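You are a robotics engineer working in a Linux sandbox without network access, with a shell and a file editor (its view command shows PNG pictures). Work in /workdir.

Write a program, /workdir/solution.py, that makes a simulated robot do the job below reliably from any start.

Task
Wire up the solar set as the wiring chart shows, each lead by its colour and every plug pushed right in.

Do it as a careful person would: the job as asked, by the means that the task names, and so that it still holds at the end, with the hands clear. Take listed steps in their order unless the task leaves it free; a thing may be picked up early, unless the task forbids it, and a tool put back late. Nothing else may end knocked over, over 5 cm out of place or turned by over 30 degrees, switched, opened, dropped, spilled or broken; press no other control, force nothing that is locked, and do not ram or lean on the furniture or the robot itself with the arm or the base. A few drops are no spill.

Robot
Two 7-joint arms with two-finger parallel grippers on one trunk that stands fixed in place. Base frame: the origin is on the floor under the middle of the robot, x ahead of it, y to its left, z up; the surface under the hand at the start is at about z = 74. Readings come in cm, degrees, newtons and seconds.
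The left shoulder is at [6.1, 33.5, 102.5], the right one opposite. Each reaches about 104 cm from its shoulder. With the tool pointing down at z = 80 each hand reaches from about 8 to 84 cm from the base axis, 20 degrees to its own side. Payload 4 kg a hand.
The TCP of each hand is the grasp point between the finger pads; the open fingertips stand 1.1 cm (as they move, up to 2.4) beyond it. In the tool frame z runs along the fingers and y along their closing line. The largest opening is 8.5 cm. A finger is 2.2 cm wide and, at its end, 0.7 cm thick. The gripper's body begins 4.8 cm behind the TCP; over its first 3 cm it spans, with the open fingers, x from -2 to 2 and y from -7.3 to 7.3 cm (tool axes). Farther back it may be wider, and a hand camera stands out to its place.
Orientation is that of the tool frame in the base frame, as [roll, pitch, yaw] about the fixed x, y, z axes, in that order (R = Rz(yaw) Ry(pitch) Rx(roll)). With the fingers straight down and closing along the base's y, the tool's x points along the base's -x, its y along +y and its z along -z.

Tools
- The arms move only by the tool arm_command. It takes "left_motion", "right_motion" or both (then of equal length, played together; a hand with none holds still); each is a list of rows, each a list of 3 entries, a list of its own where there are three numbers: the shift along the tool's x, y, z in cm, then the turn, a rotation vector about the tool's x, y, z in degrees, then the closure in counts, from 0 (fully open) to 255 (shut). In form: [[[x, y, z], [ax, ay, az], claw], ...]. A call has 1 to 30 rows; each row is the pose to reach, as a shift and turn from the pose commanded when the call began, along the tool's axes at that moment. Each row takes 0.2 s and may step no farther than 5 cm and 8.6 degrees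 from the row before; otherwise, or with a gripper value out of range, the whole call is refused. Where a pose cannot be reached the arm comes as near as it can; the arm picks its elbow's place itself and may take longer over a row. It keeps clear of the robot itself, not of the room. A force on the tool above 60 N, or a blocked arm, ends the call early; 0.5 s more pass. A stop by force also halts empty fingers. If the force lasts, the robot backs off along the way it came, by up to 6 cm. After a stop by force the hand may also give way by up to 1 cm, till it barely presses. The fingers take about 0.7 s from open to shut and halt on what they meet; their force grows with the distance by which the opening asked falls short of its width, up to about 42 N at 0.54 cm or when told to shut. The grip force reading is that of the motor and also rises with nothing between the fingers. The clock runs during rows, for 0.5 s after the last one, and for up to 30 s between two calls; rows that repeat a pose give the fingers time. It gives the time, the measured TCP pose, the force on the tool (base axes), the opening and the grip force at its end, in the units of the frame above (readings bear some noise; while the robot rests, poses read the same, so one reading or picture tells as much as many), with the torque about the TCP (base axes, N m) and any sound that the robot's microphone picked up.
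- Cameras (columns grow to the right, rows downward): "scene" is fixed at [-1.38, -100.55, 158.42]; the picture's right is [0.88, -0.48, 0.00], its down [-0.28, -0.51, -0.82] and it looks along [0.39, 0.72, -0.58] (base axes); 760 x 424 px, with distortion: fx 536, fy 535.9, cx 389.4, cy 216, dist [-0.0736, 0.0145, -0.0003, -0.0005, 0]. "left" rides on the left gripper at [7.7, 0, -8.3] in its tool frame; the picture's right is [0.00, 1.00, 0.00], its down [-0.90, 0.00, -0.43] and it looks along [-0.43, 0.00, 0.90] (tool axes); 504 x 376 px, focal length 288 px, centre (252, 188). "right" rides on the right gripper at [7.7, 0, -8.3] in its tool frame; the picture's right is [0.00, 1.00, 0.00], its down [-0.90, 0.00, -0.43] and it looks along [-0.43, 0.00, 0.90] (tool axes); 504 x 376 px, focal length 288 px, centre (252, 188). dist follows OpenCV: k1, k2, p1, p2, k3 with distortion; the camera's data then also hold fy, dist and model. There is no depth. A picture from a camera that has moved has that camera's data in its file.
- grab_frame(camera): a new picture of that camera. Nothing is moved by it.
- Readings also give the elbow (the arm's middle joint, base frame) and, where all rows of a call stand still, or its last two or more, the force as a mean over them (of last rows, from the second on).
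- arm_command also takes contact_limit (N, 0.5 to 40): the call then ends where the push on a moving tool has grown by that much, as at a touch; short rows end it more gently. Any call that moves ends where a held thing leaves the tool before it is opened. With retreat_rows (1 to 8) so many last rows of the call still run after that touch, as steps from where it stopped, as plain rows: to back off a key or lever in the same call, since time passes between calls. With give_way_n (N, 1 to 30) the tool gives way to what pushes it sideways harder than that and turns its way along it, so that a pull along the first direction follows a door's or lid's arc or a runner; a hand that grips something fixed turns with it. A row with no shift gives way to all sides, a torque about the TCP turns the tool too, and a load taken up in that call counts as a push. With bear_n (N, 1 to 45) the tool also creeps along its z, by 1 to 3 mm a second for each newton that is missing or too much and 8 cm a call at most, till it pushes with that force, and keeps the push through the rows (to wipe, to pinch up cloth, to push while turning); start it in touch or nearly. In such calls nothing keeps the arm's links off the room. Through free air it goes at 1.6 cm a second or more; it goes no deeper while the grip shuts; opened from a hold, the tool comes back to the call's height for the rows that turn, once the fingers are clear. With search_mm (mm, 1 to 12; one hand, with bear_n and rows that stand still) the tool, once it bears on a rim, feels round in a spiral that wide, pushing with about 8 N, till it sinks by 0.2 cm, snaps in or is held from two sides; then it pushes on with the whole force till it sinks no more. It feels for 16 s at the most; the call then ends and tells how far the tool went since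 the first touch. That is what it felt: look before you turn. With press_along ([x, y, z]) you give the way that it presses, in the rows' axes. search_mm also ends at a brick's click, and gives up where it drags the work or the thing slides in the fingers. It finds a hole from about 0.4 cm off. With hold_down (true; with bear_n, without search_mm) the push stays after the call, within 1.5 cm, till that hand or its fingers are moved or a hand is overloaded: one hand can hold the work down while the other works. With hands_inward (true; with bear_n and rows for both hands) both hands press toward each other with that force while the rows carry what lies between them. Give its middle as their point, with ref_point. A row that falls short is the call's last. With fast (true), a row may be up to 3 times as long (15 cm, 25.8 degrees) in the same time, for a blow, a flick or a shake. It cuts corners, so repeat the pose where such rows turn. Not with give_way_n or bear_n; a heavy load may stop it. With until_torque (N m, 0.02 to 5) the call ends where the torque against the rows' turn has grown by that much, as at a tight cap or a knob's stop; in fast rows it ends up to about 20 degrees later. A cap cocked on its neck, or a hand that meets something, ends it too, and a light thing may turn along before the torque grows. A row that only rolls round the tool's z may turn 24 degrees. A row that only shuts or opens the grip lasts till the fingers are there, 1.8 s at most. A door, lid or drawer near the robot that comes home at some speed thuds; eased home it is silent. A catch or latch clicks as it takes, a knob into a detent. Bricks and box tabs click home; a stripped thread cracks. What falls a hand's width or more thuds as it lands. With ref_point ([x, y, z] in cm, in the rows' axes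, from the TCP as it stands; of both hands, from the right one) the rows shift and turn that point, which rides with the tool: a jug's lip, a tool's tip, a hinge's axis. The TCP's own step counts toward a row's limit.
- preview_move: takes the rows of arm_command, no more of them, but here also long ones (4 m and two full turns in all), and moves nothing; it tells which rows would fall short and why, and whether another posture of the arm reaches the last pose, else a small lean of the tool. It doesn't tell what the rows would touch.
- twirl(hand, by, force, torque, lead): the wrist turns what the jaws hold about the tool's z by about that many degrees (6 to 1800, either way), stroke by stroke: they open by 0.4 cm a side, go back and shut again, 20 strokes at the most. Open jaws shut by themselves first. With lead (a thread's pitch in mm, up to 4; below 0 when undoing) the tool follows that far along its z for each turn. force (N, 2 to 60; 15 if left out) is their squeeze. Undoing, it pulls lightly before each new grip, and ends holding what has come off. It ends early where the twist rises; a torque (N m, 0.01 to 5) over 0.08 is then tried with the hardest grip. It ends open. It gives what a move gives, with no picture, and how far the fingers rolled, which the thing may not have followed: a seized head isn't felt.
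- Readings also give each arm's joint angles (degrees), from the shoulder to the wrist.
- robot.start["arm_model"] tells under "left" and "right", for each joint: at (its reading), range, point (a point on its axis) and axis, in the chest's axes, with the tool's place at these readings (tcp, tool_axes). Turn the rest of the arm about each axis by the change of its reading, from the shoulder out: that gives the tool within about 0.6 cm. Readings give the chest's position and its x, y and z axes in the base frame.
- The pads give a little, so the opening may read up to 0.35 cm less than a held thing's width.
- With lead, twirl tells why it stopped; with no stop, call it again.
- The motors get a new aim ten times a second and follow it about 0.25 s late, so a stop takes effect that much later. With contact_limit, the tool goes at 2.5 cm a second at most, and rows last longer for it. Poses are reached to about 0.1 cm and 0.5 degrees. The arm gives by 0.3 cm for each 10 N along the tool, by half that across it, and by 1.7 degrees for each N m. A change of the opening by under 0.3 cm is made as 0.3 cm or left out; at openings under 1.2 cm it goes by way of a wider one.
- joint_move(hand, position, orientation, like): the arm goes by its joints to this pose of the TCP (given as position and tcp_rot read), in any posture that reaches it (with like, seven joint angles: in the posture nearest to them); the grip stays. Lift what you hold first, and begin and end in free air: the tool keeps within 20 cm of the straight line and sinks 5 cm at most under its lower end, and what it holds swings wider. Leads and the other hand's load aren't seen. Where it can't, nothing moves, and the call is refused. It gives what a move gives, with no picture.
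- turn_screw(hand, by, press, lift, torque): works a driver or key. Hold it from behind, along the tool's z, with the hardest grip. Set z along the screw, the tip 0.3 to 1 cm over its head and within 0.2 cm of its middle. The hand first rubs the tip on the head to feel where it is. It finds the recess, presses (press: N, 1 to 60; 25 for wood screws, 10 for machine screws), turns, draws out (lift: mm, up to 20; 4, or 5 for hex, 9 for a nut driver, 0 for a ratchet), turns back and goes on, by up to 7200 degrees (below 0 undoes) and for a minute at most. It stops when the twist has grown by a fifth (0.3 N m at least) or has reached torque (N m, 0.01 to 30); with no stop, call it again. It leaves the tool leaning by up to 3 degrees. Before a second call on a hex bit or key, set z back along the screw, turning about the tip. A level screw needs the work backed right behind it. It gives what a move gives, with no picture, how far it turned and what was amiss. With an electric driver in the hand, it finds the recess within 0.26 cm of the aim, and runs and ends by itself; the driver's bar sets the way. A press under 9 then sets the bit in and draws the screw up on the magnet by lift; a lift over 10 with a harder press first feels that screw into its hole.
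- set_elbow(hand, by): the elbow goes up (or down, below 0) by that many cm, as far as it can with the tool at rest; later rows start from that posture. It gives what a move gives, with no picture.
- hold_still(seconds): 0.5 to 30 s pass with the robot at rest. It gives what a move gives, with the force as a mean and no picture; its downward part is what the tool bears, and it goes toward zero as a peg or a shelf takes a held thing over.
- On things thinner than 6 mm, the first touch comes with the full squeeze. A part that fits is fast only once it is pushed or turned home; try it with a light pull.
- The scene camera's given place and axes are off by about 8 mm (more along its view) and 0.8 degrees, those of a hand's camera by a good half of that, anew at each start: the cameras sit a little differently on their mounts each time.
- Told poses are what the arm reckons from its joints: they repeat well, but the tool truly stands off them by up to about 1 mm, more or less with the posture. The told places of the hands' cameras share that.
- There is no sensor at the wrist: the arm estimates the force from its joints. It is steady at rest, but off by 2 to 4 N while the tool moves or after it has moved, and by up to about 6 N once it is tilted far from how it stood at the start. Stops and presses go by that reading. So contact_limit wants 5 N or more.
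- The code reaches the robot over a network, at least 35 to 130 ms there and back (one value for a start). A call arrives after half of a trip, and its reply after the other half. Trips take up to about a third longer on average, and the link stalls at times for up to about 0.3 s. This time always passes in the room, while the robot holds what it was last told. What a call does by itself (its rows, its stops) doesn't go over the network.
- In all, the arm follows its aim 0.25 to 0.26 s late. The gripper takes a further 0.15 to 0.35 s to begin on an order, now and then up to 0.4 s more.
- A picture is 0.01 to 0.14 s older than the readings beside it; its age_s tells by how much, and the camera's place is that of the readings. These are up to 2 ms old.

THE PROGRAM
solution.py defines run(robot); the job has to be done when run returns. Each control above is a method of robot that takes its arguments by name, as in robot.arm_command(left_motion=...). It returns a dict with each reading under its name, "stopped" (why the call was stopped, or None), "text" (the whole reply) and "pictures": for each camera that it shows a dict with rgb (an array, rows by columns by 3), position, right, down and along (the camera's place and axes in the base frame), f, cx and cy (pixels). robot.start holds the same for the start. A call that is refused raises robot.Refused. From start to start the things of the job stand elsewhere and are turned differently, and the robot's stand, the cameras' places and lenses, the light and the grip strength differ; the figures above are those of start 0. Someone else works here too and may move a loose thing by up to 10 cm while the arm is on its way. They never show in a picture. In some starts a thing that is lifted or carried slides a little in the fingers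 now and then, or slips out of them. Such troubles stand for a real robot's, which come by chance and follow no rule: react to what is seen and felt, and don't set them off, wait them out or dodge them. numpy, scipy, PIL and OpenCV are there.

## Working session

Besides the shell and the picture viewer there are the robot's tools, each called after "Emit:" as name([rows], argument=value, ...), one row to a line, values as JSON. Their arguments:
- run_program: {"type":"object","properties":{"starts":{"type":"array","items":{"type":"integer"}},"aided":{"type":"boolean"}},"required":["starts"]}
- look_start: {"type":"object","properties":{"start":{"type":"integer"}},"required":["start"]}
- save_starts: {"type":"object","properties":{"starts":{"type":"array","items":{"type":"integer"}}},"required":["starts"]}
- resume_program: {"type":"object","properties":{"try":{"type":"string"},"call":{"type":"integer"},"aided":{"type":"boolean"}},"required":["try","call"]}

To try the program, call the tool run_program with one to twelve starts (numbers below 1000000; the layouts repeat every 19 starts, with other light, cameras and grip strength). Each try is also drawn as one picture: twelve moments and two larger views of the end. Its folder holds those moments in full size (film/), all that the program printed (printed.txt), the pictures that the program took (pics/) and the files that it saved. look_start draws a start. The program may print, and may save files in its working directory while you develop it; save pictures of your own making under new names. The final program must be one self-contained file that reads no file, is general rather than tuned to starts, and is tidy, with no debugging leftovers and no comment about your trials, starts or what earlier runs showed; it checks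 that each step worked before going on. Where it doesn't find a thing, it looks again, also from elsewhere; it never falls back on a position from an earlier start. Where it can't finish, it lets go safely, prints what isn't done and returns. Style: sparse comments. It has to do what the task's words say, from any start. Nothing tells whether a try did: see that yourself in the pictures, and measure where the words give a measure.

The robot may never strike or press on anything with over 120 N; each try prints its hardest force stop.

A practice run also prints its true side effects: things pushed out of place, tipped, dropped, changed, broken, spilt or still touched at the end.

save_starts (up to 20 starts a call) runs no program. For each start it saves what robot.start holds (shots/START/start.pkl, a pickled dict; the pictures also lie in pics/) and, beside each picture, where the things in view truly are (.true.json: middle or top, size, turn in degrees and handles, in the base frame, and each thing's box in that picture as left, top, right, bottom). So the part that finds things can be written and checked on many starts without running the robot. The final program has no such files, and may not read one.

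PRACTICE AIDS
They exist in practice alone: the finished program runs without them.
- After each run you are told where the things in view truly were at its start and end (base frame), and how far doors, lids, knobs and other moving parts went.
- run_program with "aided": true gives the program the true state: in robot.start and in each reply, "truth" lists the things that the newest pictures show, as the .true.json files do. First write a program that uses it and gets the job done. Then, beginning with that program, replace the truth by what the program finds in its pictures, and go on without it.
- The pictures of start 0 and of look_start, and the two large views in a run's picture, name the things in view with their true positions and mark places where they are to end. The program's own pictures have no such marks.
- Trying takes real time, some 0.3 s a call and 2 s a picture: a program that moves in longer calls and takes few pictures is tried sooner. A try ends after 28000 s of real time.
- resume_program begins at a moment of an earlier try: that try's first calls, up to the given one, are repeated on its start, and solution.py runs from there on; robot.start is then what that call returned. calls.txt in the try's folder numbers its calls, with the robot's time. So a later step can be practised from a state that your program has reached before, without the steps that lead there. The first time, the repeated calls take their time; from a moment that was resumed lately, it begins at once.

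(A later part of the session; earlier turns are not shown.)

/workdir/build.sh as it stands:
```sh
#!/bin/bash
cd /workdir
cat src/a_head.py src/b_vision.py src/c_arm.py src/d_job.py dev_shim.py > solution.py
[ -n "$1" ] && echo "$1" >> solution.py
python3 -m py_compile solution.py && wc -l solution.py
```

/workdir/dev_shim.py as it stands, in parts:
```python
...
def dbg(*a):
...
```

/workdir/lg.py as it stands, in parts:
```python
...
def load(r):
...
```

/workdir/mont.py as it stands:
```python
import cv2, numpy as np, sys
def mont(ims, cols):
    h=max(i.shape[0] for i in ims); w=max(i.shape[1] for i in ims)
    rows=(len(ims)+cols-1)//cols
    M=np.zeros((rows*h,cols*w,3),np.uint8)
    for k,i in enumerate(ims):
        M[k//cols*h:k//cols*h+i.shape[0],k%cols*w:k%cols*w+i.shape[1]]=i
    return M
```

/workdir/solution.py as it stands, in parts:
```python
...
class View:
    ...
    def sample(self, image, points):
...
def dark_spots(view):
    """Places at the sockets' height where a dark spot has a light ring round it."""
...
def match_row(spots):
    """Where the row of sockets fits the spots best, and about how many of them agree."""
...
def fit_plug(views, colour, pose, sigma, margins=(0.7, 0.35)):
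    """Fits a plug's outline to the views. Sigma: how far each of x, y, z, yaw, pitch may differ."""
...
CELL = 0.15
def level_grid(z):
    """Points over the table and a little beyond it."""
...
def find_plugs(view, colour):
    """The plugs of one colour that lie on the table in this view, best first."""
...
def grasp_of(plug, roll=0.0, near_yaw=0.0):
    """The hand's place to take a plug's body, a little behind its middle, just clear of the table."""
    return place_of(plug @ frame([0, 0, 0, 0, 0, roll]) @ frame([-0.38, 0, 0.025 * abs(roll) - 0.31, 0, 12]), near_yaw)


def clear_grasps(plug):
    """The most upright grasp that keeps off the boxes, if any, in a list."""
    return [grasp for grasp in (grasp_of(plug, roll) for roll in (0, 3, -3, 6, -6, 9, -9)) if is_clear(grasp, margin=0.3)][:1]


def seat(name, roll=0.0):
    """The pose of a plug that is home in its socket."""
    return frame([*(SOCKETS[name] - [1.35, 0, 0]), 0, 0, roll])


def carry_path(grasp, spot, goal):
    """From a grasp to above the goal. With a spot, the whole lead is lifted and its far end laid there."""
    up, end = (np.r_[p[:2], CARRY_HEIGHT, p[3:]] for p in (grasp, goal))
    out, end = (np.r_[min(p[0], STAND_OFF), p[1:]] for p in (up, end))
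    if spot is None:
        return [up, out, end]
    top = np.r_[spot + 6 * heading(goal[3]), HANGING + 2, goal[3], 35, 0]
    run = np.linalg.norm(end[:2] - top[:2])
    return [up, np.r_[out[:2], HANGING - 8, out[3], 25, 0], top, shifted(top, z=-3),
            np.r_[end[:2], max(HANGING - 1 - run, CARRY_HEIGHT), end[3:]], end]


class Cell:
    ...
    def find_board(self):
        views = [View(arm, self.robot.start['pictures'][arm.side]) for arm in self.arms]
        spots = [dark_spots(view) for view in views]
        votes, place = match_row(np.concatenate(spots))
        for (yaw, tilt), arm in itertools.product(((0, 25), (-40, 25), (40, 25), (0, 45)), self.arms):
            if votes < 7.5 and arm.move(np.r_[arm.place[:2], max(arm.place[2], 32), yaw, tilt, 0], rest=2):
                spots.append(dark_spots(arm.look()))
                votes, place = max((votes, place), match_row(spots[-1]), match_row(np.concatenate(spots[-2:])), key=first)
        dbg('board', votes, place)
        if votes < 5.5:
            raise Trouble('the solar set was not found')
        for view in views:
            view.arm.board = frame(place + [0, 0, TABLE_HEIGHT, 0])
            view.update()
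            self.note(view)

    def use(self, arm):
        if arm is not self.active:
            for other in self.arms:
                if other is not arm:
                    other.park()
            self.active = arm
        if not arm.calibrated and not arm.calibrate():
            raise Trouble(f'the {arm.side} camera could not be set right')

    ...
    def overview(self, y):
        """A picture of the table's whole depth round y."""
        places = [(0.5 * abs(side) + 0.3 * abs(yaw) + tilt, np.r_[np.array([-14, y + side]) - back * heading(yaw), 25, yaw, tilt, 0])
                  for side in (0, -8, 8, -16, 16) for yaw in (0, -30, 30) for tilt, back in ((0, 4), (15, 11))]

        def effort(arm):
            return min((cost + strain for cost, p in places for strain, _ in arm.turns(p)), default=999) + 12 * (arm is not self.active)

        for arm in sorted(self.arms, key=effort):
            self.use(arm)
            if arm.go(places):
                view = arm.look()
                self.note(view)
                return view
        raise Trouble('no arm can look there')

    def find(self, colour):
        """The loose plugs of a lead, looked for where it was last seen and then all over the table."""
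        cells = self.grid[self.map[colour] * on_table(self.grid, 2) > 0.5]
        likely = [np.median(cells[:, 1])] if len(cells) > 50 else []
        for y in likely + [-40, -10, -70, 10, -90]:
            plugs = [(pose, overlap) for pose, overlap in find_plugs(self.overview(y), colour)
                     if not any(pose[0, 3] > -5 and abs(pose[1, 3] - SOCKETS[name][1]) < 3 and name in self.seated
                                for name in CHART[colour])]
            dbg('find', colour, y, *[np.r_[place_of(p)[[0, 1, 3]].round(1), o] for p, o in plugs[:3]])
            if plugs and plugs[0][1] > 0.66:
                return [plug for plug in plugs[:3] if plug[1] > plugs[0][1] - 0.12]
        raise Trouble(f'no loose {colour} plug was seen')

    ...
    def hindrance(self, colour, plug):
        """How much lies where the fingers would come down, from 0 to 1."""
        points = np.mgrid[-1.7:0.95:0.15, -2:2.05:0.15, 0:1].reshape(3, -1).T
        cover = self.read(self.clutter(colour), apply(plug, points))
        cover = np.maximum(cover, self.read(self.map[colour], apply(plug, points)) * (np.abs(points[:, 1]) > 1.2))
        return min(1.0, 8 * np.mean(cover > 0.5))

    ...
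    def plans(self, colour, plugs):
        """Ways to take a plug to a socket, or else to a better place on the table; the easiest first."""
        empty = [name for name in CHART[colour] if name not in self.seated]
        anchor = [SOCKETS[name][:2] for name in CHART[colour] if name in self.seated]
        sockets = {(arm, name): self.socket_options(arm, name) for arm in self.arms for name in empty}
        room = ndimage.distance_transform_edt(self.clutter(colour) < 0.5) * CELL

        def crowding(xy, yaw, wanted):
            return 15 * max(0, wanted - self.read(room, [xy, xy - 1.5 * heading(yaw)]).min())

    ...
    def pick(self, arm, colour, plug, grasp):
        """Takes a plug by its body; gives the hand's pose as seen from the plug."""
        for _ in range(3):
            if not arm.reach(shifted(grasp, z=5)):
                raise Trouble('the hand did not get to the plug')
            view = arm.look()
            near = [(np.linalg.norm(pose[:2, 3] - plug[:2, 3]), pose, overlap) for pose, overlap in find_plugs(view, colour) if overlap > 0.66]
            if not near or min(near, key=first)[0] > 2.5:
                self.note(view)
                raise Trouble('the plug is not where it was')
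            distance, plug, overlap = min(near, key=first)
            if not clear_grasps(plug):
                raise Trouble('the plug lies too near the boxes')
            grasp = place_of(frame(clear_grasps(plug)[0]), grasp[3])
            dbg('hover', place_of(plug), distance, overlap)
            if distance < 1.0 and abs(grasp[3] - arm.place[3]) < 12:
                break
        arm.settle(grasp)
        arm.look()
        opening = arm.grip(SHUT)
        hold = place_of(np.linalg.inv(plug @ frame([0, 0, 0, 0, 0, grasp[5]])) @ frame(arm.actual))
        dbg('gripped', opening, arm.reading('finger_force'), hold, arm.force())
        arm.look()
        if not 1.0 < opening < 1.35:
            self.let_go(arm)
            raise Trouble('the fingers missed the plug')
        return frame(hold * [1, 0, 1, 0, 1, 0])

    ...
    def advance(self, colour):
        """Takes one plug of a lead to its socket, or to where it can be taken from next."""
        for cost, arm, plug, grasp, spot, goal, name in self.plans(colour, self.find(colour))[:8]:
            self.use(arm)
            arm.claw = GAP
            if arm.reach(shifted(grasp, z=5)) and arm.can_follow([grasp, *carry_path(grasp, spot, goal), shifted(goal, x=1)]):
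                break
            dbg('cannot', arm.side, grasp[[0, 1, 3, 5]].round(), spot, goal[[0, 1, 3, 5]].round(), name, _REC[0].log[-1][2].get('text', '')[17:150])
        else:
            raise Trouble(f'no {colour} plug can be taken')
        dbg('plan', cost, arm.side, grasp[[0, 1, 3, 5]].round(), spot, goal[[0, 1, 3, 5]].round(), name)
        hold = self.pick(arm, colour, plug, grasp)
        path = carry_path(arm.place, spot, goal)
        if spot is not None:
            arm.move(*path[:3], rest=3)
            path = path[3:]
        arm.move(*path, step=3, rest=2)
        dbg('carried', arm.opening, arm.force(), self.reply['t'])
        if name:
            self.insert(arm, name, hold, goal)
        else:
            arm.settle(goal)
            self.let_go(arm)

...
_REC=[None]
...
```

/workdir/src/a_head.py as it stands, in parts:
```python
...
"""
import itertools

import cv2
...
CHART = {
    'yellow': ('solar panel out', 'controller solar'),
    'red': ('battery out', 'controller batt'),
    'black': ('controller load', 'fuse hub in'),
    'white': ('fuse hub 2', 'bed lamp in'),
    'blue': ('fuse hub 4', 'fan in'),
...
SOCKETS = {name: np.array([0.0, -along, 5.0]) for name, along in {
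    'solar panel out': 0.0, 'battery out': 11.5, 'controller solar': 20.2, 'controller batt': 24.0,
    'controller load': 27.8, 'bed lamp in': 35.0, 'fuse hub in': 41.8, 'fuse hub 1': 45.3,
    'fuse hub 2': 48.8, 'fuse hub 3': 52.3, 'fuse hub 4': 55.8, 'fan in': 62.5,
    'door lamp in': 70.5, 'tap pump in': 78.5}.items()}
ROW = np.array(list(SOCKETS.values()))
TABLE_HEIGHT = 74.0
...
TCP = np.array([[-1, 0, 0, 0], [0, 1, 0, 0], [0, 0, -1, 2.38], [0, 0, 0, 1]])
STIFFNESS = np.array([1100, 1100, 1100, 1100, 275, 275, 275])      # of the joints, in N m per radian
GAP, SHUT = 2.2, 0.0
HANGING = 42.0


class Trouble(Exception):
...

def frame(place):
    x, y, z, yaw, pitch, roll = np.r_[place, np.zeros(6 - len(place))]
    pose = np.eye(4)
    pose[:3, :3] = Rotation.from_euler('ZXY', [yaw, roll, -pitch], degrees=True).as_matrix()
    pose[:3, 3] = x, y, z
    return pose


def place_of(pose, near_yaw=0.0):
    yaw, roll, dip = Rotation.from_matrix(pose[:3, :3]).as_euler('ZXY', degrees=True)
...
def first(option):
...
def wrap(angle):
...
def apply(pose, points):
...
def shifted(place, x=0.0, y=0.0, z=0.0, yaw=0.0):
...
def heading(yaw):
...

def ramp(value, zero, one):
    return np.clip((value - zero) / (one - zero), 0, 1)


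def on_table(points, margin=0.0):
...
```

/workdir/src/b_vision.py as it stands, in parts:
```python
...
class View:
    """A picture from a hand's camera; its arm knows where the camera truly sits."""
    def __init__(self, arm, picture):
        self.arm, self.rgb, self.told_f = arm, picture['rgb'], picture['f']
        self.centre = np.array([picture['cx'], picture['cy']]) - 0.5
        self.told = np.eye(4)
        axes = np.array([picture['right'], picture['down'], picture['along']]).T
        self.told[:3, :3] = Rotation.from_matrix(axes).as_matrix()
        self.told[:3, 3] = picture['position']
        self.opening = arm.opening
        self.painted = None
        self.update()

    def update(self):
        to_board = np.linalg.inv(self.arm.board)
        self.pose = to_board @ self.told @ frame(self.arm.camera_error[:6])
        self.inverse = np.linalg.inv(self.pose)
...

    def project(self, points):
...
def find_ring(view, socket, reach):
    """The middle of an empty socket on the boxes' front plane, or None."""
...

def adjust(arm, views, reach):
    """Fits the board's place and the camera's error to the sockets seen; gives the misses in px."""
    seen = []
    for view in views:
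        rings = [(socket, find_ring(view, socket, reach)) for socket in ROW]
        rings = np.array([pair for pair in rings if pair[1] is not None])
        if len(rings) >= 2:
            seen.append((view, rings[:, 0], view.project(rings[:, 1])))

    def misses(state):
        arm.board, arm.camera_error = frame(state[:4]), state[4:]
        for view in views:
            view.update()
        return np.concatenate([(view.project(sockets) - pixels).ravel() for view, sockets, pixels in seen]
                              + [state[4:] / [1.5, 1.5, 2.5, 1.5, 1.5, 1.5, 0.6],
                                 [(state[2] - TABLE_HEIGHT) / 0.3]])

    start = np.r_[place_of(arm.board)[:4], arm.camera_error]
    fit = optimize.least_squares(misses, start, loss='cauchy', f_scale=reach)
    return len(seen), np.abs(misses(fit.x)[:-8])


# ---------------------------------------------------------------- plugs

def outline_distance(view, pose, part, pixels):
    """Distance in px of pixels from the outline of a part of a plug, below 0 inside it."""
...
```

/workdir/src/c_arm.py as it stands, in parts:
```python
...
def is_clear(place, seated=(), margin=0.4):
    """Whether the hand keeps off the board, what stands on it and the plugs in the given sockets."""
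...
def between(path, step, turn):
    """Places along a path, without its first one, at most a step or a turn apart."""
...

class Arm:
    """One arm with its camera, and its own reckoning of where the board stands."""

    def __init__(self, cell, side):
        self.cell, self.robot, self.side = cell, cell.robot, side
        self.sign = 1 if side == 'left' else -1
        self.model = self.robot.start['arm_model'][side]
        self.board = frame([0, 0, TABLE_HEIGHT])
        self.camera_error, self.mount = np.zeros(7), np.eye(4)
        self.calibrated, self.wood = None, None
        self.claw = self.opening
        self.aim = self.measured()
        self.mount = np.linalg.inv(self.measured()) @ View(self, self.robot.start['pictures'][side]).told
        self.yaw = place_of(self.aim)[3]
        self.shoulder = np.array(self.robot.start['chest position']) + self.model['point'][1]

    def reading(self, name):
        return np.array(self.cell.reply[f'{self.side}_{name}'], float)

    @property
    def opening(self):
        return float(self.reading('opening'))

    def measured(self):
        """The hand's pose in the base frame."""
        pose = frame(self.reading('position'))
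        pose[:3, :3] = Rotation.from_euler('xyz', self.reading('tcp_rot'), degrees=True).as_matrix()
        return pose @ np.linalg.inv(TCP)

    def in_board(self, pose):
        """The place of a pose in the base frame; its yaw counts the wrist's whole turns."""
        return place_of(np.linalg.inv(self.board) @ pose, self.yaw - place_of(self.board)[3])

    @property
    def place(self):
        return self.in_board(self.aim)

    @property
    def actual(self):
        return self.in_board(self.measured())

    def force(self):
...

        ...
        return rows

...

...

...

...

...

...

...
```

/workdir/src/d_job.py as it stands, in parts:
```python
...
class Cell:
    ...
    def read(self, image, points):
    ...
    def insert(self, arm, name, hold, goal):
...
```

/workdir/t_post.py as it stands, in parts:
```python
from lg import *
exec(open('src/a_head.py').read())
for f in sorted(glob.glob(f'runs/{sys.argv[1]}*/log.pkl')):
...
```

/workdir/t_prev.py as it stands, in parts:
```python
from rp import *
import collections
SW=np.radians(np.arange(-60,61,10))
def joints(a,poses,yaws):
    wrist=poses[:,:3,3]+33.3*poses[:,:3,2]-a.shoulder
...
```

```bash
cd /workdir && cp -r src src_v1 && python3 - <<'E'
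import re
h=open('src/a_head.py').read()
h=h.replace('''def frame(place):
    x, y, z, yaw, pitch, roll = np.r_[place, np.zeros(6 - len(place))]
    pose = np.eye(4)
    pose[:3, :3] = Rotation.from_euler('ZXY', [yaw, roll, -pitch], degrees=True).as_matrix()
    pose[:3, 3] = x, y, z
    return pose
''','''def frame(place):
    """The pose of a place, or of each of several; angles left out are 0."""
    place = np.asarray(place, float)
    place = np.concatenate([place, np.zeros(place.shape[:-1] + (6 - place.shape[-1],))], axis=-1)
    pose = np.tile(np.eye(4), place.shape[:-1] + (1, 1))
    pose[..., :3, :3] = Rotation.from_euler('ZXY', place[..., [3, 5, 4]] * [1, 1, -1], degrees=True).as_matrix()
    pose[..., :3, 3] = place[..., :3]
    return pose
''')
h=h.replace("import itertools\n","import collections\nimport itertools\n")
h=h.replace("GAP, SHUT = 2.2, 0.0\nHANGING = 42.0\n","UPPER_ARM, FOREARM, HAND = 42.1, 31.4, 33.3\nGAP, SHUT = 2.1, 0.0\n")
h=h.replace("def ramp(value","def excess(value, limit):\n    return np.maximum(value - limit, 0)\n\n\ndef ramp(value")
open('src/a_head.py','w').write(h)

v=open('src/b_vision.py').read()
v=v.replace("self.opening = arm.opening\n","self.opening, self.joints = arm.opening, arm.joints\n")
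v=v.replace("to_board = np.linalg.inv(self.arm.board)\n","to_board = np.linalg.inv(self.arm.board_at(self.joints))\n")
a=v.index("def adjust("); b=v.index("# ---------------------------------------------------------------- plugs")
v=v[:a]+'''def adjust(arm, views, reach):
    """Fits the board's place and the errors of camera and joints to the sockets seen; gives the misses in px."""
    seen = []
    for view in views:
        rings = [(socket, find_ring(view, socket, reach)) for socket in ROW]
        rings = np.array([pair for pair in rings if pair[1] is not None])
        if len(rings) >= 2:
            seen.append((view, rings[:, 0], view.project(rings[:, 1])))

    def misses(state):
        arm.site, arm.camera_error, arm.joint_error = frame(state[:4]), state[4:11], state[11:]
        for view in views:
            view.update()
        return [(view.project(sockets) - pixels).ravel() for view, sockets, pixels in seen]

    def weighed(state):
        pixels = np.concatenate([[], *misses(state)])
        return np.r_[np.arcsinh(pixels / reach) * reach / 0.15, (state[2] - TABLE_HEIGHT) / 0.15,
                     state[4:11] / [0.5, 0.5, 1.0, 0.6, 0.6, 0.6, 0.2], state[11:] / 0.08]

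    start = np.r_[place_of(arm.site)[:4], arm.camera_error, arm.joint_error]
    return [np.abs(pixels) for pixels in misses(optimize.least_squares(weighed, start).x)]


'''+v[b:]
open('src/b_vision.py','w').write(v)

c=open('src/c_arm.py').read()
a=c.index("class Arm:")
c=c[:a]+'''class Arm:
    """One arm with its camera, and its own reckoning of where the board stands."""

    def __init__(self, cell, side):
        self.cell, self.robot, self.side = cell, cell.robot, side
        self.sign = 1 if side == 'left' else -1
        self.model = self.robot.start['arm_model'][side]
        self.chest = frame(self.robot.start['chest position'])
        self.shoulder = apply(self.chest, self.model['point'][1])
        self.rest = frame([30, 42 * self.sign, 108, 45 * self.sign])
        self.site = self.board = frame([0, 0, TABLE_HEIGHT])
        self.camera_error, self.joint_error, self.mount = np.zeros(7), np.zeros(7), np.eye(4)
        self.mount = np.linalg.inv(self.measured()) @ View(self, self.robot.start['pictures'][side]).told
        self.calibrated, self.wood = False, None
        self.claw = self.opening
        self.resume()

    def reading(self, name):
        return np.array(self.cell.reply[f'{self.side}_{name}'], float)

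    @property
    def opening(self):
        return float(self.reading('opening'))

    @property
    def joints(self):
        return self.reading('joint angles')

    def links(self, joints):
        """How each link stands at these joint angles, against how it stood at the start."""
        turns = np.tile(np.eye(4), (7, 1, 1))
        angles = (joints - self.model['at'])[:, None]
        turns[:, :3, :3] = Rotation.from_rotvec(angles * self.model['axis'], degrees=True).as_matrix()
        turns[:, :3, 3] = [point - apply(turn, point) for turn, point in zip(turns, self.model['point'])]
        return list(itertools.accumulate(turns, np.matmul, initial=self.chest))[1:]

    def board_at(self, joints):
        """Where the board seems to stand by the arm's readings in this posture."""
        return self.links(joints)[-1] @ np.linalg.inv(self.links(joints + self.joint_error)[-1]) @ self.site

    def measured(self):
        """The hand's pose in the base frame."""
        pose = frame(self.reading('position'))
        pose[:3, :3] = Rotation.from_euler('xyz', self.reading('tcp_rot'), degrees=True).as_matrix()
        return pose @ np.linalg.inv(TCP)

    def in_board(self, pose):
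        """The place of a pose in the base frame; its yaw counts the wrist's whole turns."""
        return place_of(np.linalg.inv(self.board) @ pose, self.yaw - place_of(self.board)[3])

    @property
    def place(self):
        return self.in_board(self.aim)

    @property
    def actual(self):
        return self.in_board(self.measured())

    def force(self):
        return self.board[:3, :3].T @ self.reading('contact_force')

    def rows(self, places):
        claw = int(np.clip(round((8.55 - self.claw) * 29.8), 0, 255)) if self.claw else 255
        rows, before = [], np.zeros(3)
        for step in np.linalg.inv(self.aim @ TCP) @ self.board @ frame(places) @ TCP:
            turn = Rotation.from_matrix(step[:3, :3]).as_rotvec(degrees=True)
            other_way = turn * (1 - 360 / max(np.linalg.norm(turn), 1e-9))
            before = min(turn, other_way, key=lambda t: np.linalg.norm(t - before))
            rows.append([step[:3, 3].tolist(), before.tolist(), claw])
        return {f'{self.side}_motion': rows}

    def send(self, places):
        """One call; False if it was stopped."""
        self.cell.reply = self.robot.arm_command(**self.rows(places))
        self.aim = self.board @ frame(places[-1])
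        self.yaw = places[-1][3] + place_of(self.board)[3]
        self.board = self.board_at(self.joints)
        if self.cell.reply['stopped']:
            self.resume()
        return not self.cell.reply['stopped']

    def resume(self):
        """Takes the measured pose as the one commanded."""
        self.aim, self.board = self.measured(), self.board_at(self.joints)
        x, y, _ = apply(self.aim, [0, 0, HAND]) - self.shoulder
        self.yaw = place_of(self.aim, np.degrees(np.arctan2(y, x)) + self.sign * (180 - self.joints[6]))[3]

    def move(self, *path, step=4.0, rest=1):
        """Goes through the places in free air; False if the hand didn't get there."""
        places = between([self.place, *path], step, 8.0)
        before = places[-2] if len(places) > 1 else self.place
        places[-1:] = [before + share * (places[-1] - before) for share in (0.6, 0.9) + (1,) * (1 + rest)]
        longest = 30 if np.ptp([place[3] for place in [self.place, *path]]) < 170 else 21
        if not all(self.send(part) for part in np.array_split(np.array(places), -(-len(places) // longest))):
            return False
        miss = self.actual - self.place
        if np.linalg.norm(miss[:3]) > 0.8 or np.abs(miss[3:]).max() > 3:
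            self.resume()
            return False
        return True

    def settle(self, *path):
        """Like move, but to within a fraction of a millimetre."""
        arrived = self.move(*path, step=2.0, rest=2)
        miss = self.actual - path[-1]
        if arrived and (np.abs(miss[:3]).max() > 0.07 or np.abs(miss[3:]).max() > 0.6):
            self.resume()
            arrived = self.move(path[-1])
        return arrived

    def grip(self, opening):
        self.claw = opening
        self.send([self.place])
        return self.opening

    def look(self):
        return View(self, self.robot.grab_frame(camera=self.side)['pictures'][self.side])

    def strain(self, places):
        """How hard each place is on the arm, with its elbow swung the best way: 0 is easy, inf out of reach."""
        poses = self.board @ frame(places)
        wrist = poses[:, :3, 3] + HAND * poses[:, :3, 2] - self.shoulder
        stretch = np.linalg.norm(wrist, axis=1)
        out = wrist / stretch[:, None]
        side = np.cross([0, 0, 1], out) / np.hypot(out[:, :1], out[:, 1:2])
        cosine = np.clip((FOREARM ** 2 + stretch ** 2 - UPPER_ARM ** 2) / (2 * FOREARM * stretch), -1, 1)[:, None]
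        swing = np.arange(-40, 51, 10)[:, None]
        up, aside = heading(self.sign * swing[..., None])
        forearm = cosine * out - np.sqrt(1 - cosine ** 2) * (up * np.cross(out, side) + aside * side)
        x, y, z = np.einsum('kni,nij->jkn', forearm, poses[:, :3, :3])
        bend = np.degrees(np.arccos(np.clip(-z, -1, 1)))
        yaw = np.asarray(places)[:, 3] + place_of(self.board)[3] - np.degrees(np.arctan2(out[:, 1], out[:, 0]))
        twist = np.abs(180 - self.sign * (yaw - wrap(np.degrees(np.arctan2(y, x)) + yaw)))
        cost = 3 * excess(bend, 103) + 2 * excess(twist, 155) + 0.5 * excess(-swing, 0) + 0.5 * excess(swing, 30)
        cost = np.where((bend < 114) & (twist < 172), cost, np.inf).min(axis=0)
        cost += 1.5 * excess(25, np.where((twist < 150) & (swing > 10), bend, 90).min(axis=0))
        return np.where((stretch > 27) & (stretch < 72.5), cost + 8 * excess(stretch, 68) + 5 * excess(34, stretch), np.inf)

    def effort(self, path):
        return self.strain(between(path, 8, 25)).max() + 0.1 * np.abs(np.diff([place[3] for place in path])).sum()

    def turns(self, options):
        """Those of the (cost, place, ...) options that the arm can take, in each turn of its wrist, easiest first."""
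        options = [(cost, shifted(place, yaw=turn), *more) for cost, place, *more in options for turn in (-360, 0, 360)]
        strains = self.strain([option[1] for option in options]) if options else []
        return sorted([(cost + strain, *more) for (cost, *more), strain in zip(options, strains) if strain < np.inf], key=first)

    def lead(self, place):
        """How far the command must be ahead of a place for each newton of push towards the boxes."""
        links = np.linalg.inv(self.board) @ self.links(self.joints)
        axes = np.array([link[:3, :3] @ axis for link, axis in zip(links, self.model['axis'])])
        levers = np.cross(axes, [place[:3] - apply(link, point) for link, point in zip(links, self.model['point'])])
        bends = levers[:, 0] / 100 / STIFFNESS
        x, y, z = np.degrees(bends @ axes)
        return np.r_[bends @ levers, z, -y, x]

    def can_follow(self, path):
        """Whether the arm, from where it stands, keeps to the whole path."""
        try:
            return 'fall short' not in self.robot.preview_move(**self.rows(between([self.place, *path], 30, 40)))['text']
        except self.robot.Refused:
            return False

    def aimed(self, target, distance, yaw, tilt):
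        """The hand's place from which its camera sees a point just under the fingertips."""
        turned = frame([0, 0, 0, yaw, tilt])
        camera = target - apply(turned, distance * np.array([0.235, 0, -0.972]))
        return np.r_[camera - apply(turned, self.mount[:3, 3]), yaw, tilt, 0]

    def route(self, goal):
        """A path for the empty hand: up, across while turning, and down."""
        start, paths = self.place, []
        near = np.linalg.norm(start[:2] - goal[:2]) < 10 and abs(start[3] - goal[3]) < 30
        for level, share in itertools.product((6 if near else 10, 14, 18, 23, 28), (1, 0)):
            over = [np.r_[p[:2], max(p[2], level), p[3:]] for p in (start, goal)]
            if not share:
                x = min(start[0], goal[0], -14)
                over[1:1] = [np.r_[x, start[1], level, start[3:]], np.r_[x, goal[1], level, goal[3:]]]
            if all(is_clear(p, margin=1.5) for p in between(over, 3, 10)[:-1]):
                path = [p for p, before in zip(over + [goal], [start] + over) if np.abs(p - before).max() > 0.01]
                paths.append((self.effort([start, *path]) + level + 8 * (1 - share), path))
        return min(paths, key=first)[1] if paths else None

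    def reach(self, place):
        """Takes the empty hand to a place."""
        _, _, roll, _, turn, bend, _ = self.joints
        if bend < 0 or abs(turn) > 135 or abs(roll) > 135:
            self.unwind()
        if np.abs(place - self.place).max() < 0.05:
            return True
        path = self.route(place)
        return bool(path) and self.can_follow(path) and self.move(*path, rest=2)

    def go(self, options):
        """Takes the empty hand to the easiest of the (cost, place) options."""
        ranked = [(cost + 0.1 * abs(place[3] - self.place[3]), place) for cost, place in self.turns(options)]
        return any(self.reach(place) for _, place in sorted(ranked, key=first)[:6])

    def park(self):
        return self.go([(0, place_of(np.linalg.inv(self.board) @ self.rest))]) or self.unwind()

    def unwind(self):
        """Brings the joints back to a roomy posture, well clear of the boxes."""
        x, y, z = self.place[:3]
        self.move(np.r_[x, y, max(z, 15), self.place[3:]], np.r_[min(x, -20), y, max(z, 25), self.place[3:]])
        goal = self.rest @ TCP
        try:
            self.cell.reply = self.robot.joint_move(
                hand=self.side, position=goal[:3, 3].tolist(), like=[-20 * self.sign, 0, 0, 90, 0, 90, 150],
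                orientation=Rotation.from_matrix(goal[:3, :3]).as_euler('xyz', degrees=True).tolist())
        except self.robot.Refused:
            return False
        self.resume()
        dbg('unwound', self.side, self.joints)
        return True

    def calibrate(self):
        """Looks at the sockets from several sides to learn the board's place and the errors of camera and joints."""
        shoulder = apply(np.linalg.inv(self.board), self.shoulder)
        middle = np.clip(shoulder[1] - 12 * self.sign, -58, -20)
        views = []
        for side, distance, yaw, tilt in ((0, 30, 0, 20), (-14, 26, 0, 35), (-10, 27, -38, 40), (0, 25, 0, 50),
                                          (14, 26, 0, 35), (10, 27, 38, 40), (-8, 30, 35, 25), (8, 30, -20, 25),
                                          (0, 30, 20, 35), (-20, 30, -20, 35), (20, 30, 20, 35), (-20, 26, 10, 25),
                                          (20, 26, -10, 25), (0, 24, -25, 22), (0, 24, 25, 22)):
            place = self.aimed(np.array([0, middle + side * self.sign, 5]), distance, yaw * self.sign, tilt)
            if min(self.turns([(0, place)]), key=first, default=[np.inf])[0] < 25 and self.go([(0, place)]):
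                views.append(self.look())
                if len(views) >= 7 and self.learn(views):
                    return True
        return len(views) >= 4 and self.learn(views)

    def learn(self, views):
        for reach in (1.3, 0.8, 0.4):
            misses = adjust(self, views, reach)
        self.board = self.board_at(self.joints)
        pixels = np.concatenate([[], *misses])
        self.calibrated = len(misses) >= 4 and len(pixels) >= 40 and np.percentile(pixels, 85) < 0.45
        dbg('calibrated', self.side, len(views), len(misses), len(pixels), np.percentile(pixels, [50, 85, 100]), place_of(self.site)[:4], self.camera_error, self.joint_error)
        return self.calibrated


'''
open('src/c_arm.py','w').write(c)
E
python3 - <<'E'
import sys; sys.path.insert(0,'/workdir')
from lg import *
L=load('010_start0'); print([l[2]['left_joint angles'] for l in L[100:103] if 'left_opening' in l[2]], [l[2]['right_joint angles'] for l in L[20:22] if 'left_opening' in l[2]])
E
```

```text
[] [[-105.4, 26.4, -117.2, 101.4, 23.3, 91.4, 121.2]]
```

```bash
cd /workdir && cat > t_q.py <<'E'
from lg import *
for d in sorted(glob.glob(f'runs/{sys.argv[1]}*')):
    L=load(d[5:])
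    for s in('left','right'):
        Q=np.array([l[2][s+'_joint angles'] for l in L if 'left_opening' in l[2]])
        print(d[5:],s[0],Q.min(0).round(),Q.max(0).round())
E
python3 t_q.py 010
```

```text
010_start0 l [ -3. -26. -32.  66. -25. -20.  72.] [ 87.  55.  59. 136.  68.  88. 166.]
010_start0 r [-108.  -11. -118.   20.  -58.    8. -167.] [ 60.  72.  27. 126.  78. 105. 170.]
010_start1 l [-14.  -8. -48.  45.  -8. -18.  90.] [ 70.  55.  53. 122.  56.  85. 174.]
010_start1 r [-116.    9. -118.   14.  -49.   29. -166.] [ 48.  66.  26. 129. 128. 118. 149.]
010_start2 l [ -39.  -14.  -38.   44.  -32.  -10. -104.] [ 88.  66.  61. 123.  60.  93. 163.]
010_start2 r [-174.  -82. -152.   41.  -92.   19. -168.] [ 30.  65.  26. 136. 126. 116. 176.]
010_start3 l [ -7.  -8. -10.  40.   2.  85. 141.] [ 32.  43.  12. 103.   7.  98. 153.]
010_start3 r [-115.    5. -118.   43. -174.  -94. -175.] [ 57.  50.  86. 137.  -2.  81.  16.]
010_start4 l [-12.  -9. -45.  43. -15. -16.  93.] [ 70.  54.  51. 121.  52.  92. 173.]
010_start4 r [-108.  -15. -117.   37.  -80.   26. -163.] [ 52.  66.  68. 127. 127.  99. 164.]
010_start5 l [ -23.  -11.  -52.   39.  -72.  -23. -140.] [ 62.  63.  73. 127.  56.  95. 171.]
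010_start5 r [ -46.   -8.  -58.   12.  -60.  -27. -152.] [ 55.  69.  62. 130.  55. 110. 165.]
010_start6 l [-118.   18. -118.   42.   -8.   26.  -81.] [ 27.  71.  -8. 130. 128.  93. 150.]
010_start6 r [ -10.  -10.  -37.   24.  -54.  -18. -144.] [ 65.  65.  72. 124.  30. 103. 176.]
010_start7 l [ -55.  -11.  -47.   33.  -42.  -25. -147.] [ 70.  74.  51. 134.  57.  91. 166.]
010_start7 r [-105.  -10. -118.   53.  -39.   25. -163.] [ 50.  58.  29. 136. 126.  92. 168.]
```

```bash
cd /workdir && python3 - <<'E'
c=open('src/c_arm.py').read()
c=c.replace('''        _, _, roll, _, turn, bend, _ = self.joints
        if bend < 0 or abs(turn) > 135 or abs(roll) > 135:
''','''        if np.abs(self.joints[[0, 2, 4]]).max() > 145 or self.joints[5] < -35:
''')
open('src/c_arm.py','w').write(c)
E
cat > src/d_job.py <<'E'
# ---------------------------------------------------------------- the job

STAND_OFF = -14.0
CARRY_HEIGHT = 9.5
LEAD_LENGTH = 42.0

Plan = collections.namedtuple('Plan', 'cost arm plug grasp spot goal socket')


def grasp_of(plug, roll=0.0):
    """The hand's place to take a plug's body, a little behind its middle, just clear of the table."""
    return place_of(plug @ frame([0, 0, 0, 0, 0, roll]) @ frame([-0.38, 0, 0.025 * abs(roll) - 0.31, 0, 12]))


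def clear_grasps(plug):
    """The most upright grasp that keeps off the boxes, if any, in a list."""
    grasps = (grasp_of(plug, roll) for roll in (0, 3, -3, 6, -6, 9, -9))
    return [grasp for grasp in grasps if is_clear(grasp, margin=0.3)][:1]


def seat(socket, roll=0.0):
    """The pose of a plug that is home in its socket."""
    return frame([*(SOCKETS[socket] - [1.35, 0, 0]), 0, 0, roll])


def hanging_over(spot, yaw):
    """The hand's place from which the lead hangs down over a spot."""
    return np.r_[spot + 6 * heading(yaw), LEAD_LENGTH + 2, yaw, 35, 0]


def carry_path(arm, grasp, spot, goal):
    """From a grasp to above the goal. With a spot, the whole lead is lifted and its far end laid there."""
    up = np.r_[grasp[:2], CARRY_HEIGHT, grasp[3:]]
    out, end = (np.r_[min(p[0], STAND_OFF), p[1], CARRY_HEIGHT, p[3:]] for p in (grasp, goal))
    if spot is None:
        return [up, out, end]
    top = hanging_over(spot, goal[3])
    turned = [np.r_[out[:2], height, goal[3], pitch, 0] for height, pitch in ((34, 35), (27, 30), (20, 20), (12, 12))]
    risen = turned[np.argmin(arm.strain(turned) + [0, 5, 10, 15])]
    height = max(LEAD_LENGTH - 1 - np.linalg.norm(end[:2] - top[:2]), CARRY_HEIGHT)
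    return [up, out, turned[-1], risen, top, shifted(top, z=-3), np.r_[end[:2], height, end[3:]], end]


class Cell:
    def __init__(self, robot):
        self.robot, self.reply = robot, robot.start
        self.arms = [Arm(self, side) for side in ('left', 'right')]
        self.active = None
        self.seated = set()
        self.grid = level_grid(0.3)
        self.map = {colour: np.zeros(self.grid.shape[:2], np.float32) for colour in CHART}
        self.tried = {colour: [] for colour in CHART}

    def find_board(self):
        views = [View(arm, self.robot.start['pictures'][arm.side]) for arm in self.arms]
        spots = [dark_spots(view) for view in views]
        votes, place = match_row(np.concatenate(spots))
        for (yaw, tilt), arm in itertools.product(((0, 25), (-40, 25), (40, 25), (0, 45)), self.arms):
            if votes < 7.5 and arm.move(np.r_[arm.place[:2], max(arm.place[2], 32), yaw, tilt, 0], rest=2):
                spots.append(dark_spots(arm.look()))
                votes, place = max((votes, place), match_row(spots[-1]), match_row(np.concatenate(spots[-2:])), key=first)
        dbg('board', votes, place)
        if votes < 5.5:
            raise Trouble('the solar set was not found')
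        for view in views:
            view.arm.site = view.arm.board = frame(place + [0, 0, TABLE_HEIGHT, 0])
            view.update()
            self.note(view)

    def use(self, arm):
        if arm is not self.active:
            for other in self.arms:
                if other is not arm:
                    other.park()
            self.active = arm
        if not arm.calibrated and not arm.calibrate():
            raise Trouble(f'the {arm.side} camera could not be set right')

    def note(self, view):
        paint = view.paint()
        seen = view.sample(view.table.astype(np.float32), self.grid) > 0.99
        for colour in CHART:
            self.map[colour][seen] = view.sample(paint[colour], self.grid)[seen]

    def look_from(self, options):
        """A picture by the arm that gets most easily to one of the (cost, place) options."""
        def effort(arm):
            return min(arm.turns(options), key=first, default=[999])[0] + 12 * (arm is not self.active)

        for arm in sorted(self.arms, key=effort):
            self.use(arm)
            if arm.go(options):
                view = arm.look()
                self.note(view)
                return view
        raise Trouble('no arm can look there')

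    def overview(self, y):
        """A picture of the table's whole depth round y."""
        return self.look_from([(0.5 * abs(side) + 0.3 * abs(yaw) + tilt,
                                np.r_[np.array([-14, y + side]) - back * heading(yaw), 25, yaw, tilt, 0])
                               for side in (0, -8, 8, -16, 16) for yaw in (0, -30, 30) for tilt, back in ((0, 4), (15, 11))])

    def find(self, colour):
        """The loose plugs of a lead, looked for where it was last seen and then all over the table."""
        cells = self.grid[self.map[colour] * on_table(self.grid, 2) > 0.5]
        likely = [np.median(cells[:, 1])] if len(cells) > 50 else []
        for y in likely + [-40, -10, -70, 10, -90]:
            plugs = [(pose, overlap) for pose, overlap in find_plugs(self.overview(y), colour)
                     if not any(pose[0, 3] > -5 and abs(pose[1, 3] - SOCKETS[socket][1]) < 3
                                for socket in self.seated & set(CHART[colour]))]
            dbg('find', colour, y, *[np.r_[place_of(p)[[0, 1, 3]].round(1), o] for p, o in plugs[:3]])
            if plugs and plugs[0][1] > 0.66:
                return [plug for plug in plugs[:3] if plug[1] > plugs[0][1] - 0.12]
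        raise Trouble(f'no loose {colour} plug was seen')

    def read(self, image, points):
        index = (np.asarray(points)[..., :2] - self.grid[0, 0, :2]) / CELL
        return ndimage.map_coordinates(image, np.moveaxis(index.reshape(-1, 2), -1, 0), order=1, mode='nearest')

    def clutter(self, colour):
        return np.max([self.map[c] for c in CHART if c != colour], axis=0) * on_table(self.grid, 1)

    def hindrance(self, colour, plug):
        """How much lies where the fingers would come down, from 0 to 1."""
        points = np.mgrid[-1.7:0.95:0.15, -2:2.05:0.15, 0:1].reshape(3, -1).T
        cover = self.read(self.clutter(colour), apply(plug, points))
        cover = np.maximum(cover, self.read(self.map[colour], apply(plug, points)) * (np.abs(points[:, 1]) > 1.2))
        return min(1.0, 8 * np.mean(cover > 0.5))

    def staleness(self, colour, xy):
        return 40 * sum(np.linalg.norm(xy - before) < 2.5 for before in self.tried[colour])

    def plans(self, colour, plugs):
        """Ways to take a plug to a socket, or else to a better place on the table; the easiest first."""
        empty = set(CHART[colour]) - self.seated
        anchors = [SOCKETS[socket][:2] for socket in set(CHART[colour]) - empty]
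        seats = [(1.5 * abs(roll), grasp_of(seat(socket, roll)), socket) for socket in sorted(empty) for roll in (0, -12, 12, -24, 24)]
        seats = {arm: arm.turns([option for option in seats if is_clear(option[1], self.seated, 0.2)]) for arm in self.arms}
        room = ndimage.distance_transform_edt(self.clutter(colour) < 0.5) * CELL

        def lying(xy, yaw, sockets):
            """How ill a plug would lie there, to be taken to one of the sockets."""
            onward = min((strain + cost + 0.1 * abs(grasp[3] - goal[3]) for arm in self.arms
                          for strain, grasp in arm.turns([(0, grasp_of(frame([*xy, 0.6, yaw])))])
                          for cost, goal, socket in seats[arm] if socket in sockets), default=150)
            return onward + 15 * excess(4.5, self.read(room, [xy, xy - 1.5 * heading(yaw)]).min())

        @functools.cache
        def spots(y, sockets):
            places = [(np.array([x, y + side]), np.degrees(np.arctan2(side, x + 18)), abs(x + 18) + 0.5 * abs(abs(side) - 19))
                      for x in (-12, -15, -18, -21, -23) for side in (-26, -22, -18, -14, 14, 18, 22, 26)]
            return [(cost + lying(xy, yaw, sockets), xy) for xy, yaw, cost in places if on_table(xy, 5)]

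        def lays(arm, goal, socket):
            if anchors:
                return [(0, None)]
            options = spots(round(goal[1]), frozenset(empty - {socket}))
            strains = arm.strain([hanging_over(xy, goal[3]) for _, xy in options])
            return [options[k] for k in np.argsort(strains + [cost for cost, _ in options])[:3]]

        rests = [(100 + lying(xy, yaw, empty) + self.staleness(colour, xy), grasp_of(frame([*xy, 0.68, yaw])), None)
                 for xy in np.mgrid[-22:-13:4.0, -84:16:4.0].reshape(2, -1).T for yaw in (-90, 0, 90)
                 if all(np.linalg.norm(xy - anchor) < 30 for anchor in anchors)]
        takes = [(80 * self.hindrance(colour, plug) + 100 * (plugs[0][1] - overlap) + 2 * abs(grasp[5])
                  + self.staleness(colour, plug[:2, 3]), grasp, plug) for plug, overlap in plugs for grasp in clear_grasps(plug)]
        plans = []
        for arm in self.arms:
            goals = [option for socket in sorted(empty) for option in [o for o in seats[arm] if o[2] == socket][:4]]
            for (taking, grasp, plug), (cost, goal, socket) in itertools.product(arm.turns(takes), goals + arm.turns(rests)[:4]):
                effort, spot = min(((laying + arm.effort(carry_path(arm, grasp, spot, goal)), spot)
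                                    for laying, spot in lays(arm, goal, socket)), key=first)
                plans.append(Plan(taking + cost + effort + 20 * (arm is not self.active), arm, plug, grasp, spot, goal, socket))
        return sorted((plan for plan in plans if plan.cost < np.inf), key=first)

    def sight(self, arm, colour, plug, place):
        """A picture from near a plug, and where it shows the plug."""
        if not arm.reach(place):
            raise Trouble('the hand did not get to the plug')
        view = arm.look()
        self.note(view)
        near = [(np.linalg.norm(pose[:2, 3] - plug[:2, 3]), pose) for pose, overlap in find_plugs(view, colour) if overlap > 0.62]
        distance, pose = min(near, key=first, default=(np.inf, None))
        if distance > 2.5:
            raise Trouble('the plug is not where it was')
        return view, pose

    def pick(self, arm, colour, plug, grasp):
        """Takes a plug by its body; gives the hand's pose as seen from the plug."""
        def grasp_at(pose):
            if not clear_grasps(pose):
                raise Trouble('the plug lies too near the boxes')
            return place_of(frame(clear_grasps(pose)[0]), grasp[3])

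        above, plug = self.sight(arm, colour, plug, shifted(grasp, z=6))
        grasp = grasp_at(plug)
        sides = [shifted(grasp, *(step * heading(grasp[3] + 90)), z=7) for step in (7, -7, 5, -5)]
        sides = [side for side in sides if is_clear(side, self.seated, 1.5)] + [shifted(grasp, z=12)]
        aside, _ = self.sight(arm, colour, plug, sides[np.argmin(arm.strain(sides) + 4 * np.arange(len(sides)))])
        lifted, overlap = fit_plug([above, aside], colour, plug, [1, 1, 0.5, 20, 10])
        dbg('hover', place_of(plug), place_of(lifted), overlap, self.hindrance(colour, lifted))
        if overlap < 0.62:
            raise Trouble('the plug was not seen well')
        x, y, z, yaw, pitch, _ = place_of(lifted)
        plug = lifted if z > 0.72 else fit_plug([above, aside], colour, frame([x, y, 0.6, yaw]), [1, 1, 0, 20, 0], (0.35,))[0]
        grasp = grasp_at(plug)
        arm.settle(shifted(grasp, z=6), grasp)
        opening = arm.grip(SHUT)
        hold = place_of(np.linalg.inv(plug @ frame([0, 0, 0, 0, 0, grasp[5]])) @ frame(arm.actual))
        dbg('gripped', opening, arm.reading('finger_force'), hold, arm.force())
        if not 1.0 < opening < 1.35:
            self.let_go(arm)
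            raise Trouble('the fingers missed the plug')
        return frame(hold * [1, 0, 1, 0, 1, 0])

    def let_go(self, arm):
        arm.move(arm.actual)
        arm.grip(GAP)
        arm.move(shifted(arm.place, x=-1, z=6))

    def put_down(self, arm, colour):
        """Lays what the hand holds on a free place of the table close by."""
        here = arm.place
        if arm.opening > 0.3:
            room = ndimage.distance_transform_edt(self.clutter(colour) < 0.5) * CELL
            places = [np.r_[x, here[1] + side, 0.45, here[3], 12, 0] for x in range(-22, -11, 2) for side in range(-8, 9, 2)]
            costs = (15 * excess(3.5, self.read(room, places)) + arm.strain(places)
                     + np.linalg.norm((places - here)[:, :2], axis=1))
            place = places[np.argmin(costs)]
            arm.move(shifted(here, z=excess(CARRY_HEIGHT, here[2])), shifted(place, z=CARRY_HEIGHT), place, step=3)
        self.let_go(arm)

    def push(self, arm, home):
        """Pushes along the socket, ever harder, till the plug snaps in."""
        lead, depth, reached = arm.lead(home), -0.6, []
        for force in (7, 13, 19, 25, 31, 37):
            aim = shifted(home, x=depth) + force * lead
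            going = arm.send([(arm.place + aim) / 2, aim, aim])
            reached.append(arm.actual[0] - home[0])
            dbg('push', force, arm.actual - home, arm.force(), 'snap' in self.reply['text'], arm.opening)
            if 'snap' in self.reply['text']:
                return True
            if not going or reached[-1] > 0.55 or (force == 19 and reached[-1] < reached[0] + 0.1):
                break
            depth = reached[-1] + (0.15 if force < 12 else 0.35)
        return False

    def insert(self, arm, socket, hold, goal):
        home = place_of(seat(socket, goal[5]) @ hold, goal[3])
        arm.look()
        if not arm.settle(shifted(home, x=-4, z=4), shifted(home, x=-2.5, z=0.5), shifted(home, x=-1.7)):
            return False
        arm.look()
        snapped = self.push(arm, home)
        if snapped:
            self.let_go(arm)
            self.seated.add(socket)
        else:
            arm.move(arm.actual, shifted(home, x=-3), step=1)
        return snapped

    def advance(self, colour):
        """Takes one plug of a lead to its socket, or to where it can be taken from next."""
        for cost, arm, plug, grasp, spot, goal, socket in self.plans(colour, self.find(colour))[:8]:
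            self.use(arm)
            arm.claw = GAP
            if arm.reach(shifted(grasp, z=6)) and arm.can_follow([grasp, *carry_path(arm, grasp, spot, goal), shifted(goal, x=1)]):
                break
            dbg('cannot', arm.side, grasp[[0, 1, 3, 5]].round(), spot, goal[[0, 1, 3, 5]].round(), socket, _REC[0].log[-1][2].get('text', '')[17:150])
        else:
            raise Trouble(f'no {colour} plug can be taken')
        dbg('plan', cost, arm.side, grasp[[0, 1, 3, 5]].round(), spot, goal[[0, 1, 3, 5]].round(), socket)
        self.tried[colour].append(plug[:2, 3])
        hold = self.pick(arm, colour, plug, grasp)
        path = carry_path(arm, arm.place, spot, goal)
        if spot is None:
            carried = arm.move(*path, step=3, rest=2)
        else:
            carried = arm.move(*path[:-3], rest=3) and arm.move(*path[-3:], step=3, rest=2)
        dbg('carried', carried, arm.opening, arm.force(), self.reply['t'])
        if not carried or arm.opening < 1.0:
            self.put_down(arm, colour)
            raise Trouble('the plug could not be carried')
        if not socket:
            arm.settle(goal)
            self.let_go(arm)
        elif not self.insert(arm, socket, hold, goal):
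            self.put_down(arm, colour)
            raise Trouble('the plug did not go home')

    def wire(self):
        self.find_board()
        for colour in ORDER:
            for _ in range(5):
                if set(CHART[colour]) <= self.seated:
                    break
                try:
                    self.advance(colour)
                except Trouble as trouble:
                    dbg('TROUBLE', trouble)


ORDER = ['yellow', 'orange', 'black', 'red', 'green', 'white', 'blue']


def run(robot):
    cell = Cell(robot)
    cell.wire()
    for arm in cell.arms:
        arm.park()
E
sed -i 's/^import collections$/import collections\nimport functools/' src/a_head.py
./build.sh && cat > t_dry.py <<'E'
import pickle,sys,time
DRY=1
exec(open('solution.py').read())
class R:
    Refused=KeyError
for k in map(int,sys.argv[1:]):
    r=R(); r.start=pickle.load(open(f'shots/{k}/start.pkl','rb'))
    Arm.move=lambda *a,**k: False
    c=Cell(r); views=[View(a,r.start['pictures'][a.side]) for a in c.arms]; c.find_board()
    for v in views: v.update()
    for col in CHART:
        pl=max([find_plugs(v,col) for v in views],key=lambda p:sum(o for _,o in p[:2]))[:2]
        if not pl: continue
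        t=time.time(); P=c.plans(col,pl)
        dbg(k,col,len(P),time.time()-t,*([P[0][0],P[0][1].side,P[0][3][[0,1,3]].round(),P[0][4],P[0][5][[0,1,3,5]].round(),P[0][6]] if P else [[place_of(p)[[0,1,3]] for p,_ in pl]]))
E
python3 t_dry.py 0 3 6 7
```

```text
993 solution.py
[0] board 9.37 [62.69 31.15 0. -1. ]
[0] 0 yellow 12 0.42 46.83 left [ -8. -14. 104.] [-21 2] [ -2. -20. 0. 0.] controller solar
[0] 0 red 42 0.5 46.72 left [-13. -34. 119.] [-18 6] [ -2. -12. 0. 0.] battery out
[0] 0 black 12 0.33 67.35 right [ -7. -65. -258.] [-18 -60] [ -2. -42. 0. 0.] fuse hub in
[0] 0 white 44 0.52 56.01 right [ -21. -28. -243.] [-18 -53] [ -2. -35. 0. 0.] bed lamp in
[0] 0 blue 14 0.43 128.36 left [-17. -4. 87.] [-18 -30] [ -2. -56. 0. -12.] fuse hub 4
[0] 0 orange 16 0.43 51.65 left [ -8. -31. 78.] [-23 -19] [ -2. -45. 0. 0.] fuse hub 1
[0] 0 green 24 0.36 54.0 right [ -17. -68. -235.] [-18 -92] [ -2. -78. -360. 0.] tap pump in
[0] board 8.25 [ 87.43 -22. 0. -46. ]
[0] 3 yellow 20 0.31 108.57 right [ -7. -20. -280.] [-23 -46] [ -2. -20. 0. 0.] controller solar
[0] 3 red 22 0.38 95.1 right [ -17. -37. -254.] [-21 -50] [ -2. -24. 0. 0.] controller batt
[0] 3 black 12 0.3 90.73 right [ -7. -59. -268.] [-23 -46] [ -2. -28. 0. 0.] controller load
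[0] 3 white 20 0.37 131.39 right [ -24. -27. -240.] [-23 -53] [ -2. -35. 0. 0.] bed lamp in
[0] 3 blue 8 0.42 134.04 right [ -20. -10. -271.] [-21 -70] [ -2. -56. 0. 0.] fuse hub 4
[0] 3 orange 9 0.33 70.32 right [ -10. -37. -268.] [-21 -59] [ -2. -45. 0. 0.] fuse hub 1
[0] 3 green 24 0.34 68.71 right [ -11. -57. -265.] [-18 -92] [ -2. -78. -360. 0.] tap pump in
[0] board 10.55 [70.38 45.33 0. 1. ]
[0] 6 yellow 12 0.31 49.22 left [-9. -9. 76.] [-18 -46] [ -2. -20. 0. 0.] controller solar
[0] 6 red 16 0.43 55.56 left [-13. -34. 111.] [-18 -42] [ -2. -24. 0. 0.] controller batt
[0] 6 black 0 0.17 [array([ -3.84, -63.62, -110.67])]
[0] 6 white 46 0.43 43.58 left [-22. -31. 83.] [-15 -49] [ -2. -35. 0. 0.] bed lamp in
[0] 6 blue 16 0.34 77.2 left [-17. -13. 54.] [-18 -42] [ -2. -56. 0. -12.] fuse hub 4
[0] 6 orange 18 0.38 61.38 left [ -7. -41. 84.] [-18 -23] [ -2. -45. 0. 0.] fuse hub 1
[0] 6 green 38 0.41 52.97 right [ -21. -57. -235.] [-18 -70] [ -2. -52. 0. 0.] fuse hub 3
[0] board 7.54 [66.58 35.56 0. 0. ]
[0] 7 yellow 24 0.38 39.55 left [-15. -11. 99.] [-18 -2] [ -2. -20. 0. 0.] controller solar
[0] 7 red 38 0.49 37.32 left [-16. -31. 68.] [-18 -2] [ -2. -24. 0. 0.] controller batt
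[0] 7 black 12 0.34 64.49 right [ -10. -63. -277.] [-23 -64] [ -2. -42. 0. 0.] fuse hub in
[0] 7 white 55 0.46 57.93 left [-22. -25. 70.] [-21 -13] [ -2. -35. 0. 0.] bed lamp in
[0] 7 blue 14 0.33 118.25 left [-12. 2. 108.] [-21 -34] [ -2. -56. 0. -24.] fuse hub 4
[0] 7 orange 54 0.5 53.7 left [ -9. -37. 60.] [-18 -19] [ -2. -45. 0. 0.] fuse hub 1
[0] 7 green 24 0.35 60.43 right [ -18. -67. -271.] [-18 -92] [ -2. -78. -360. 0.] tap pump in
```

```bash
cd /workdir && ./build.sh && ls src
```

```text
993 solution.py
a_head.py
b_vision.py
c_arm.py
d_job.py
```

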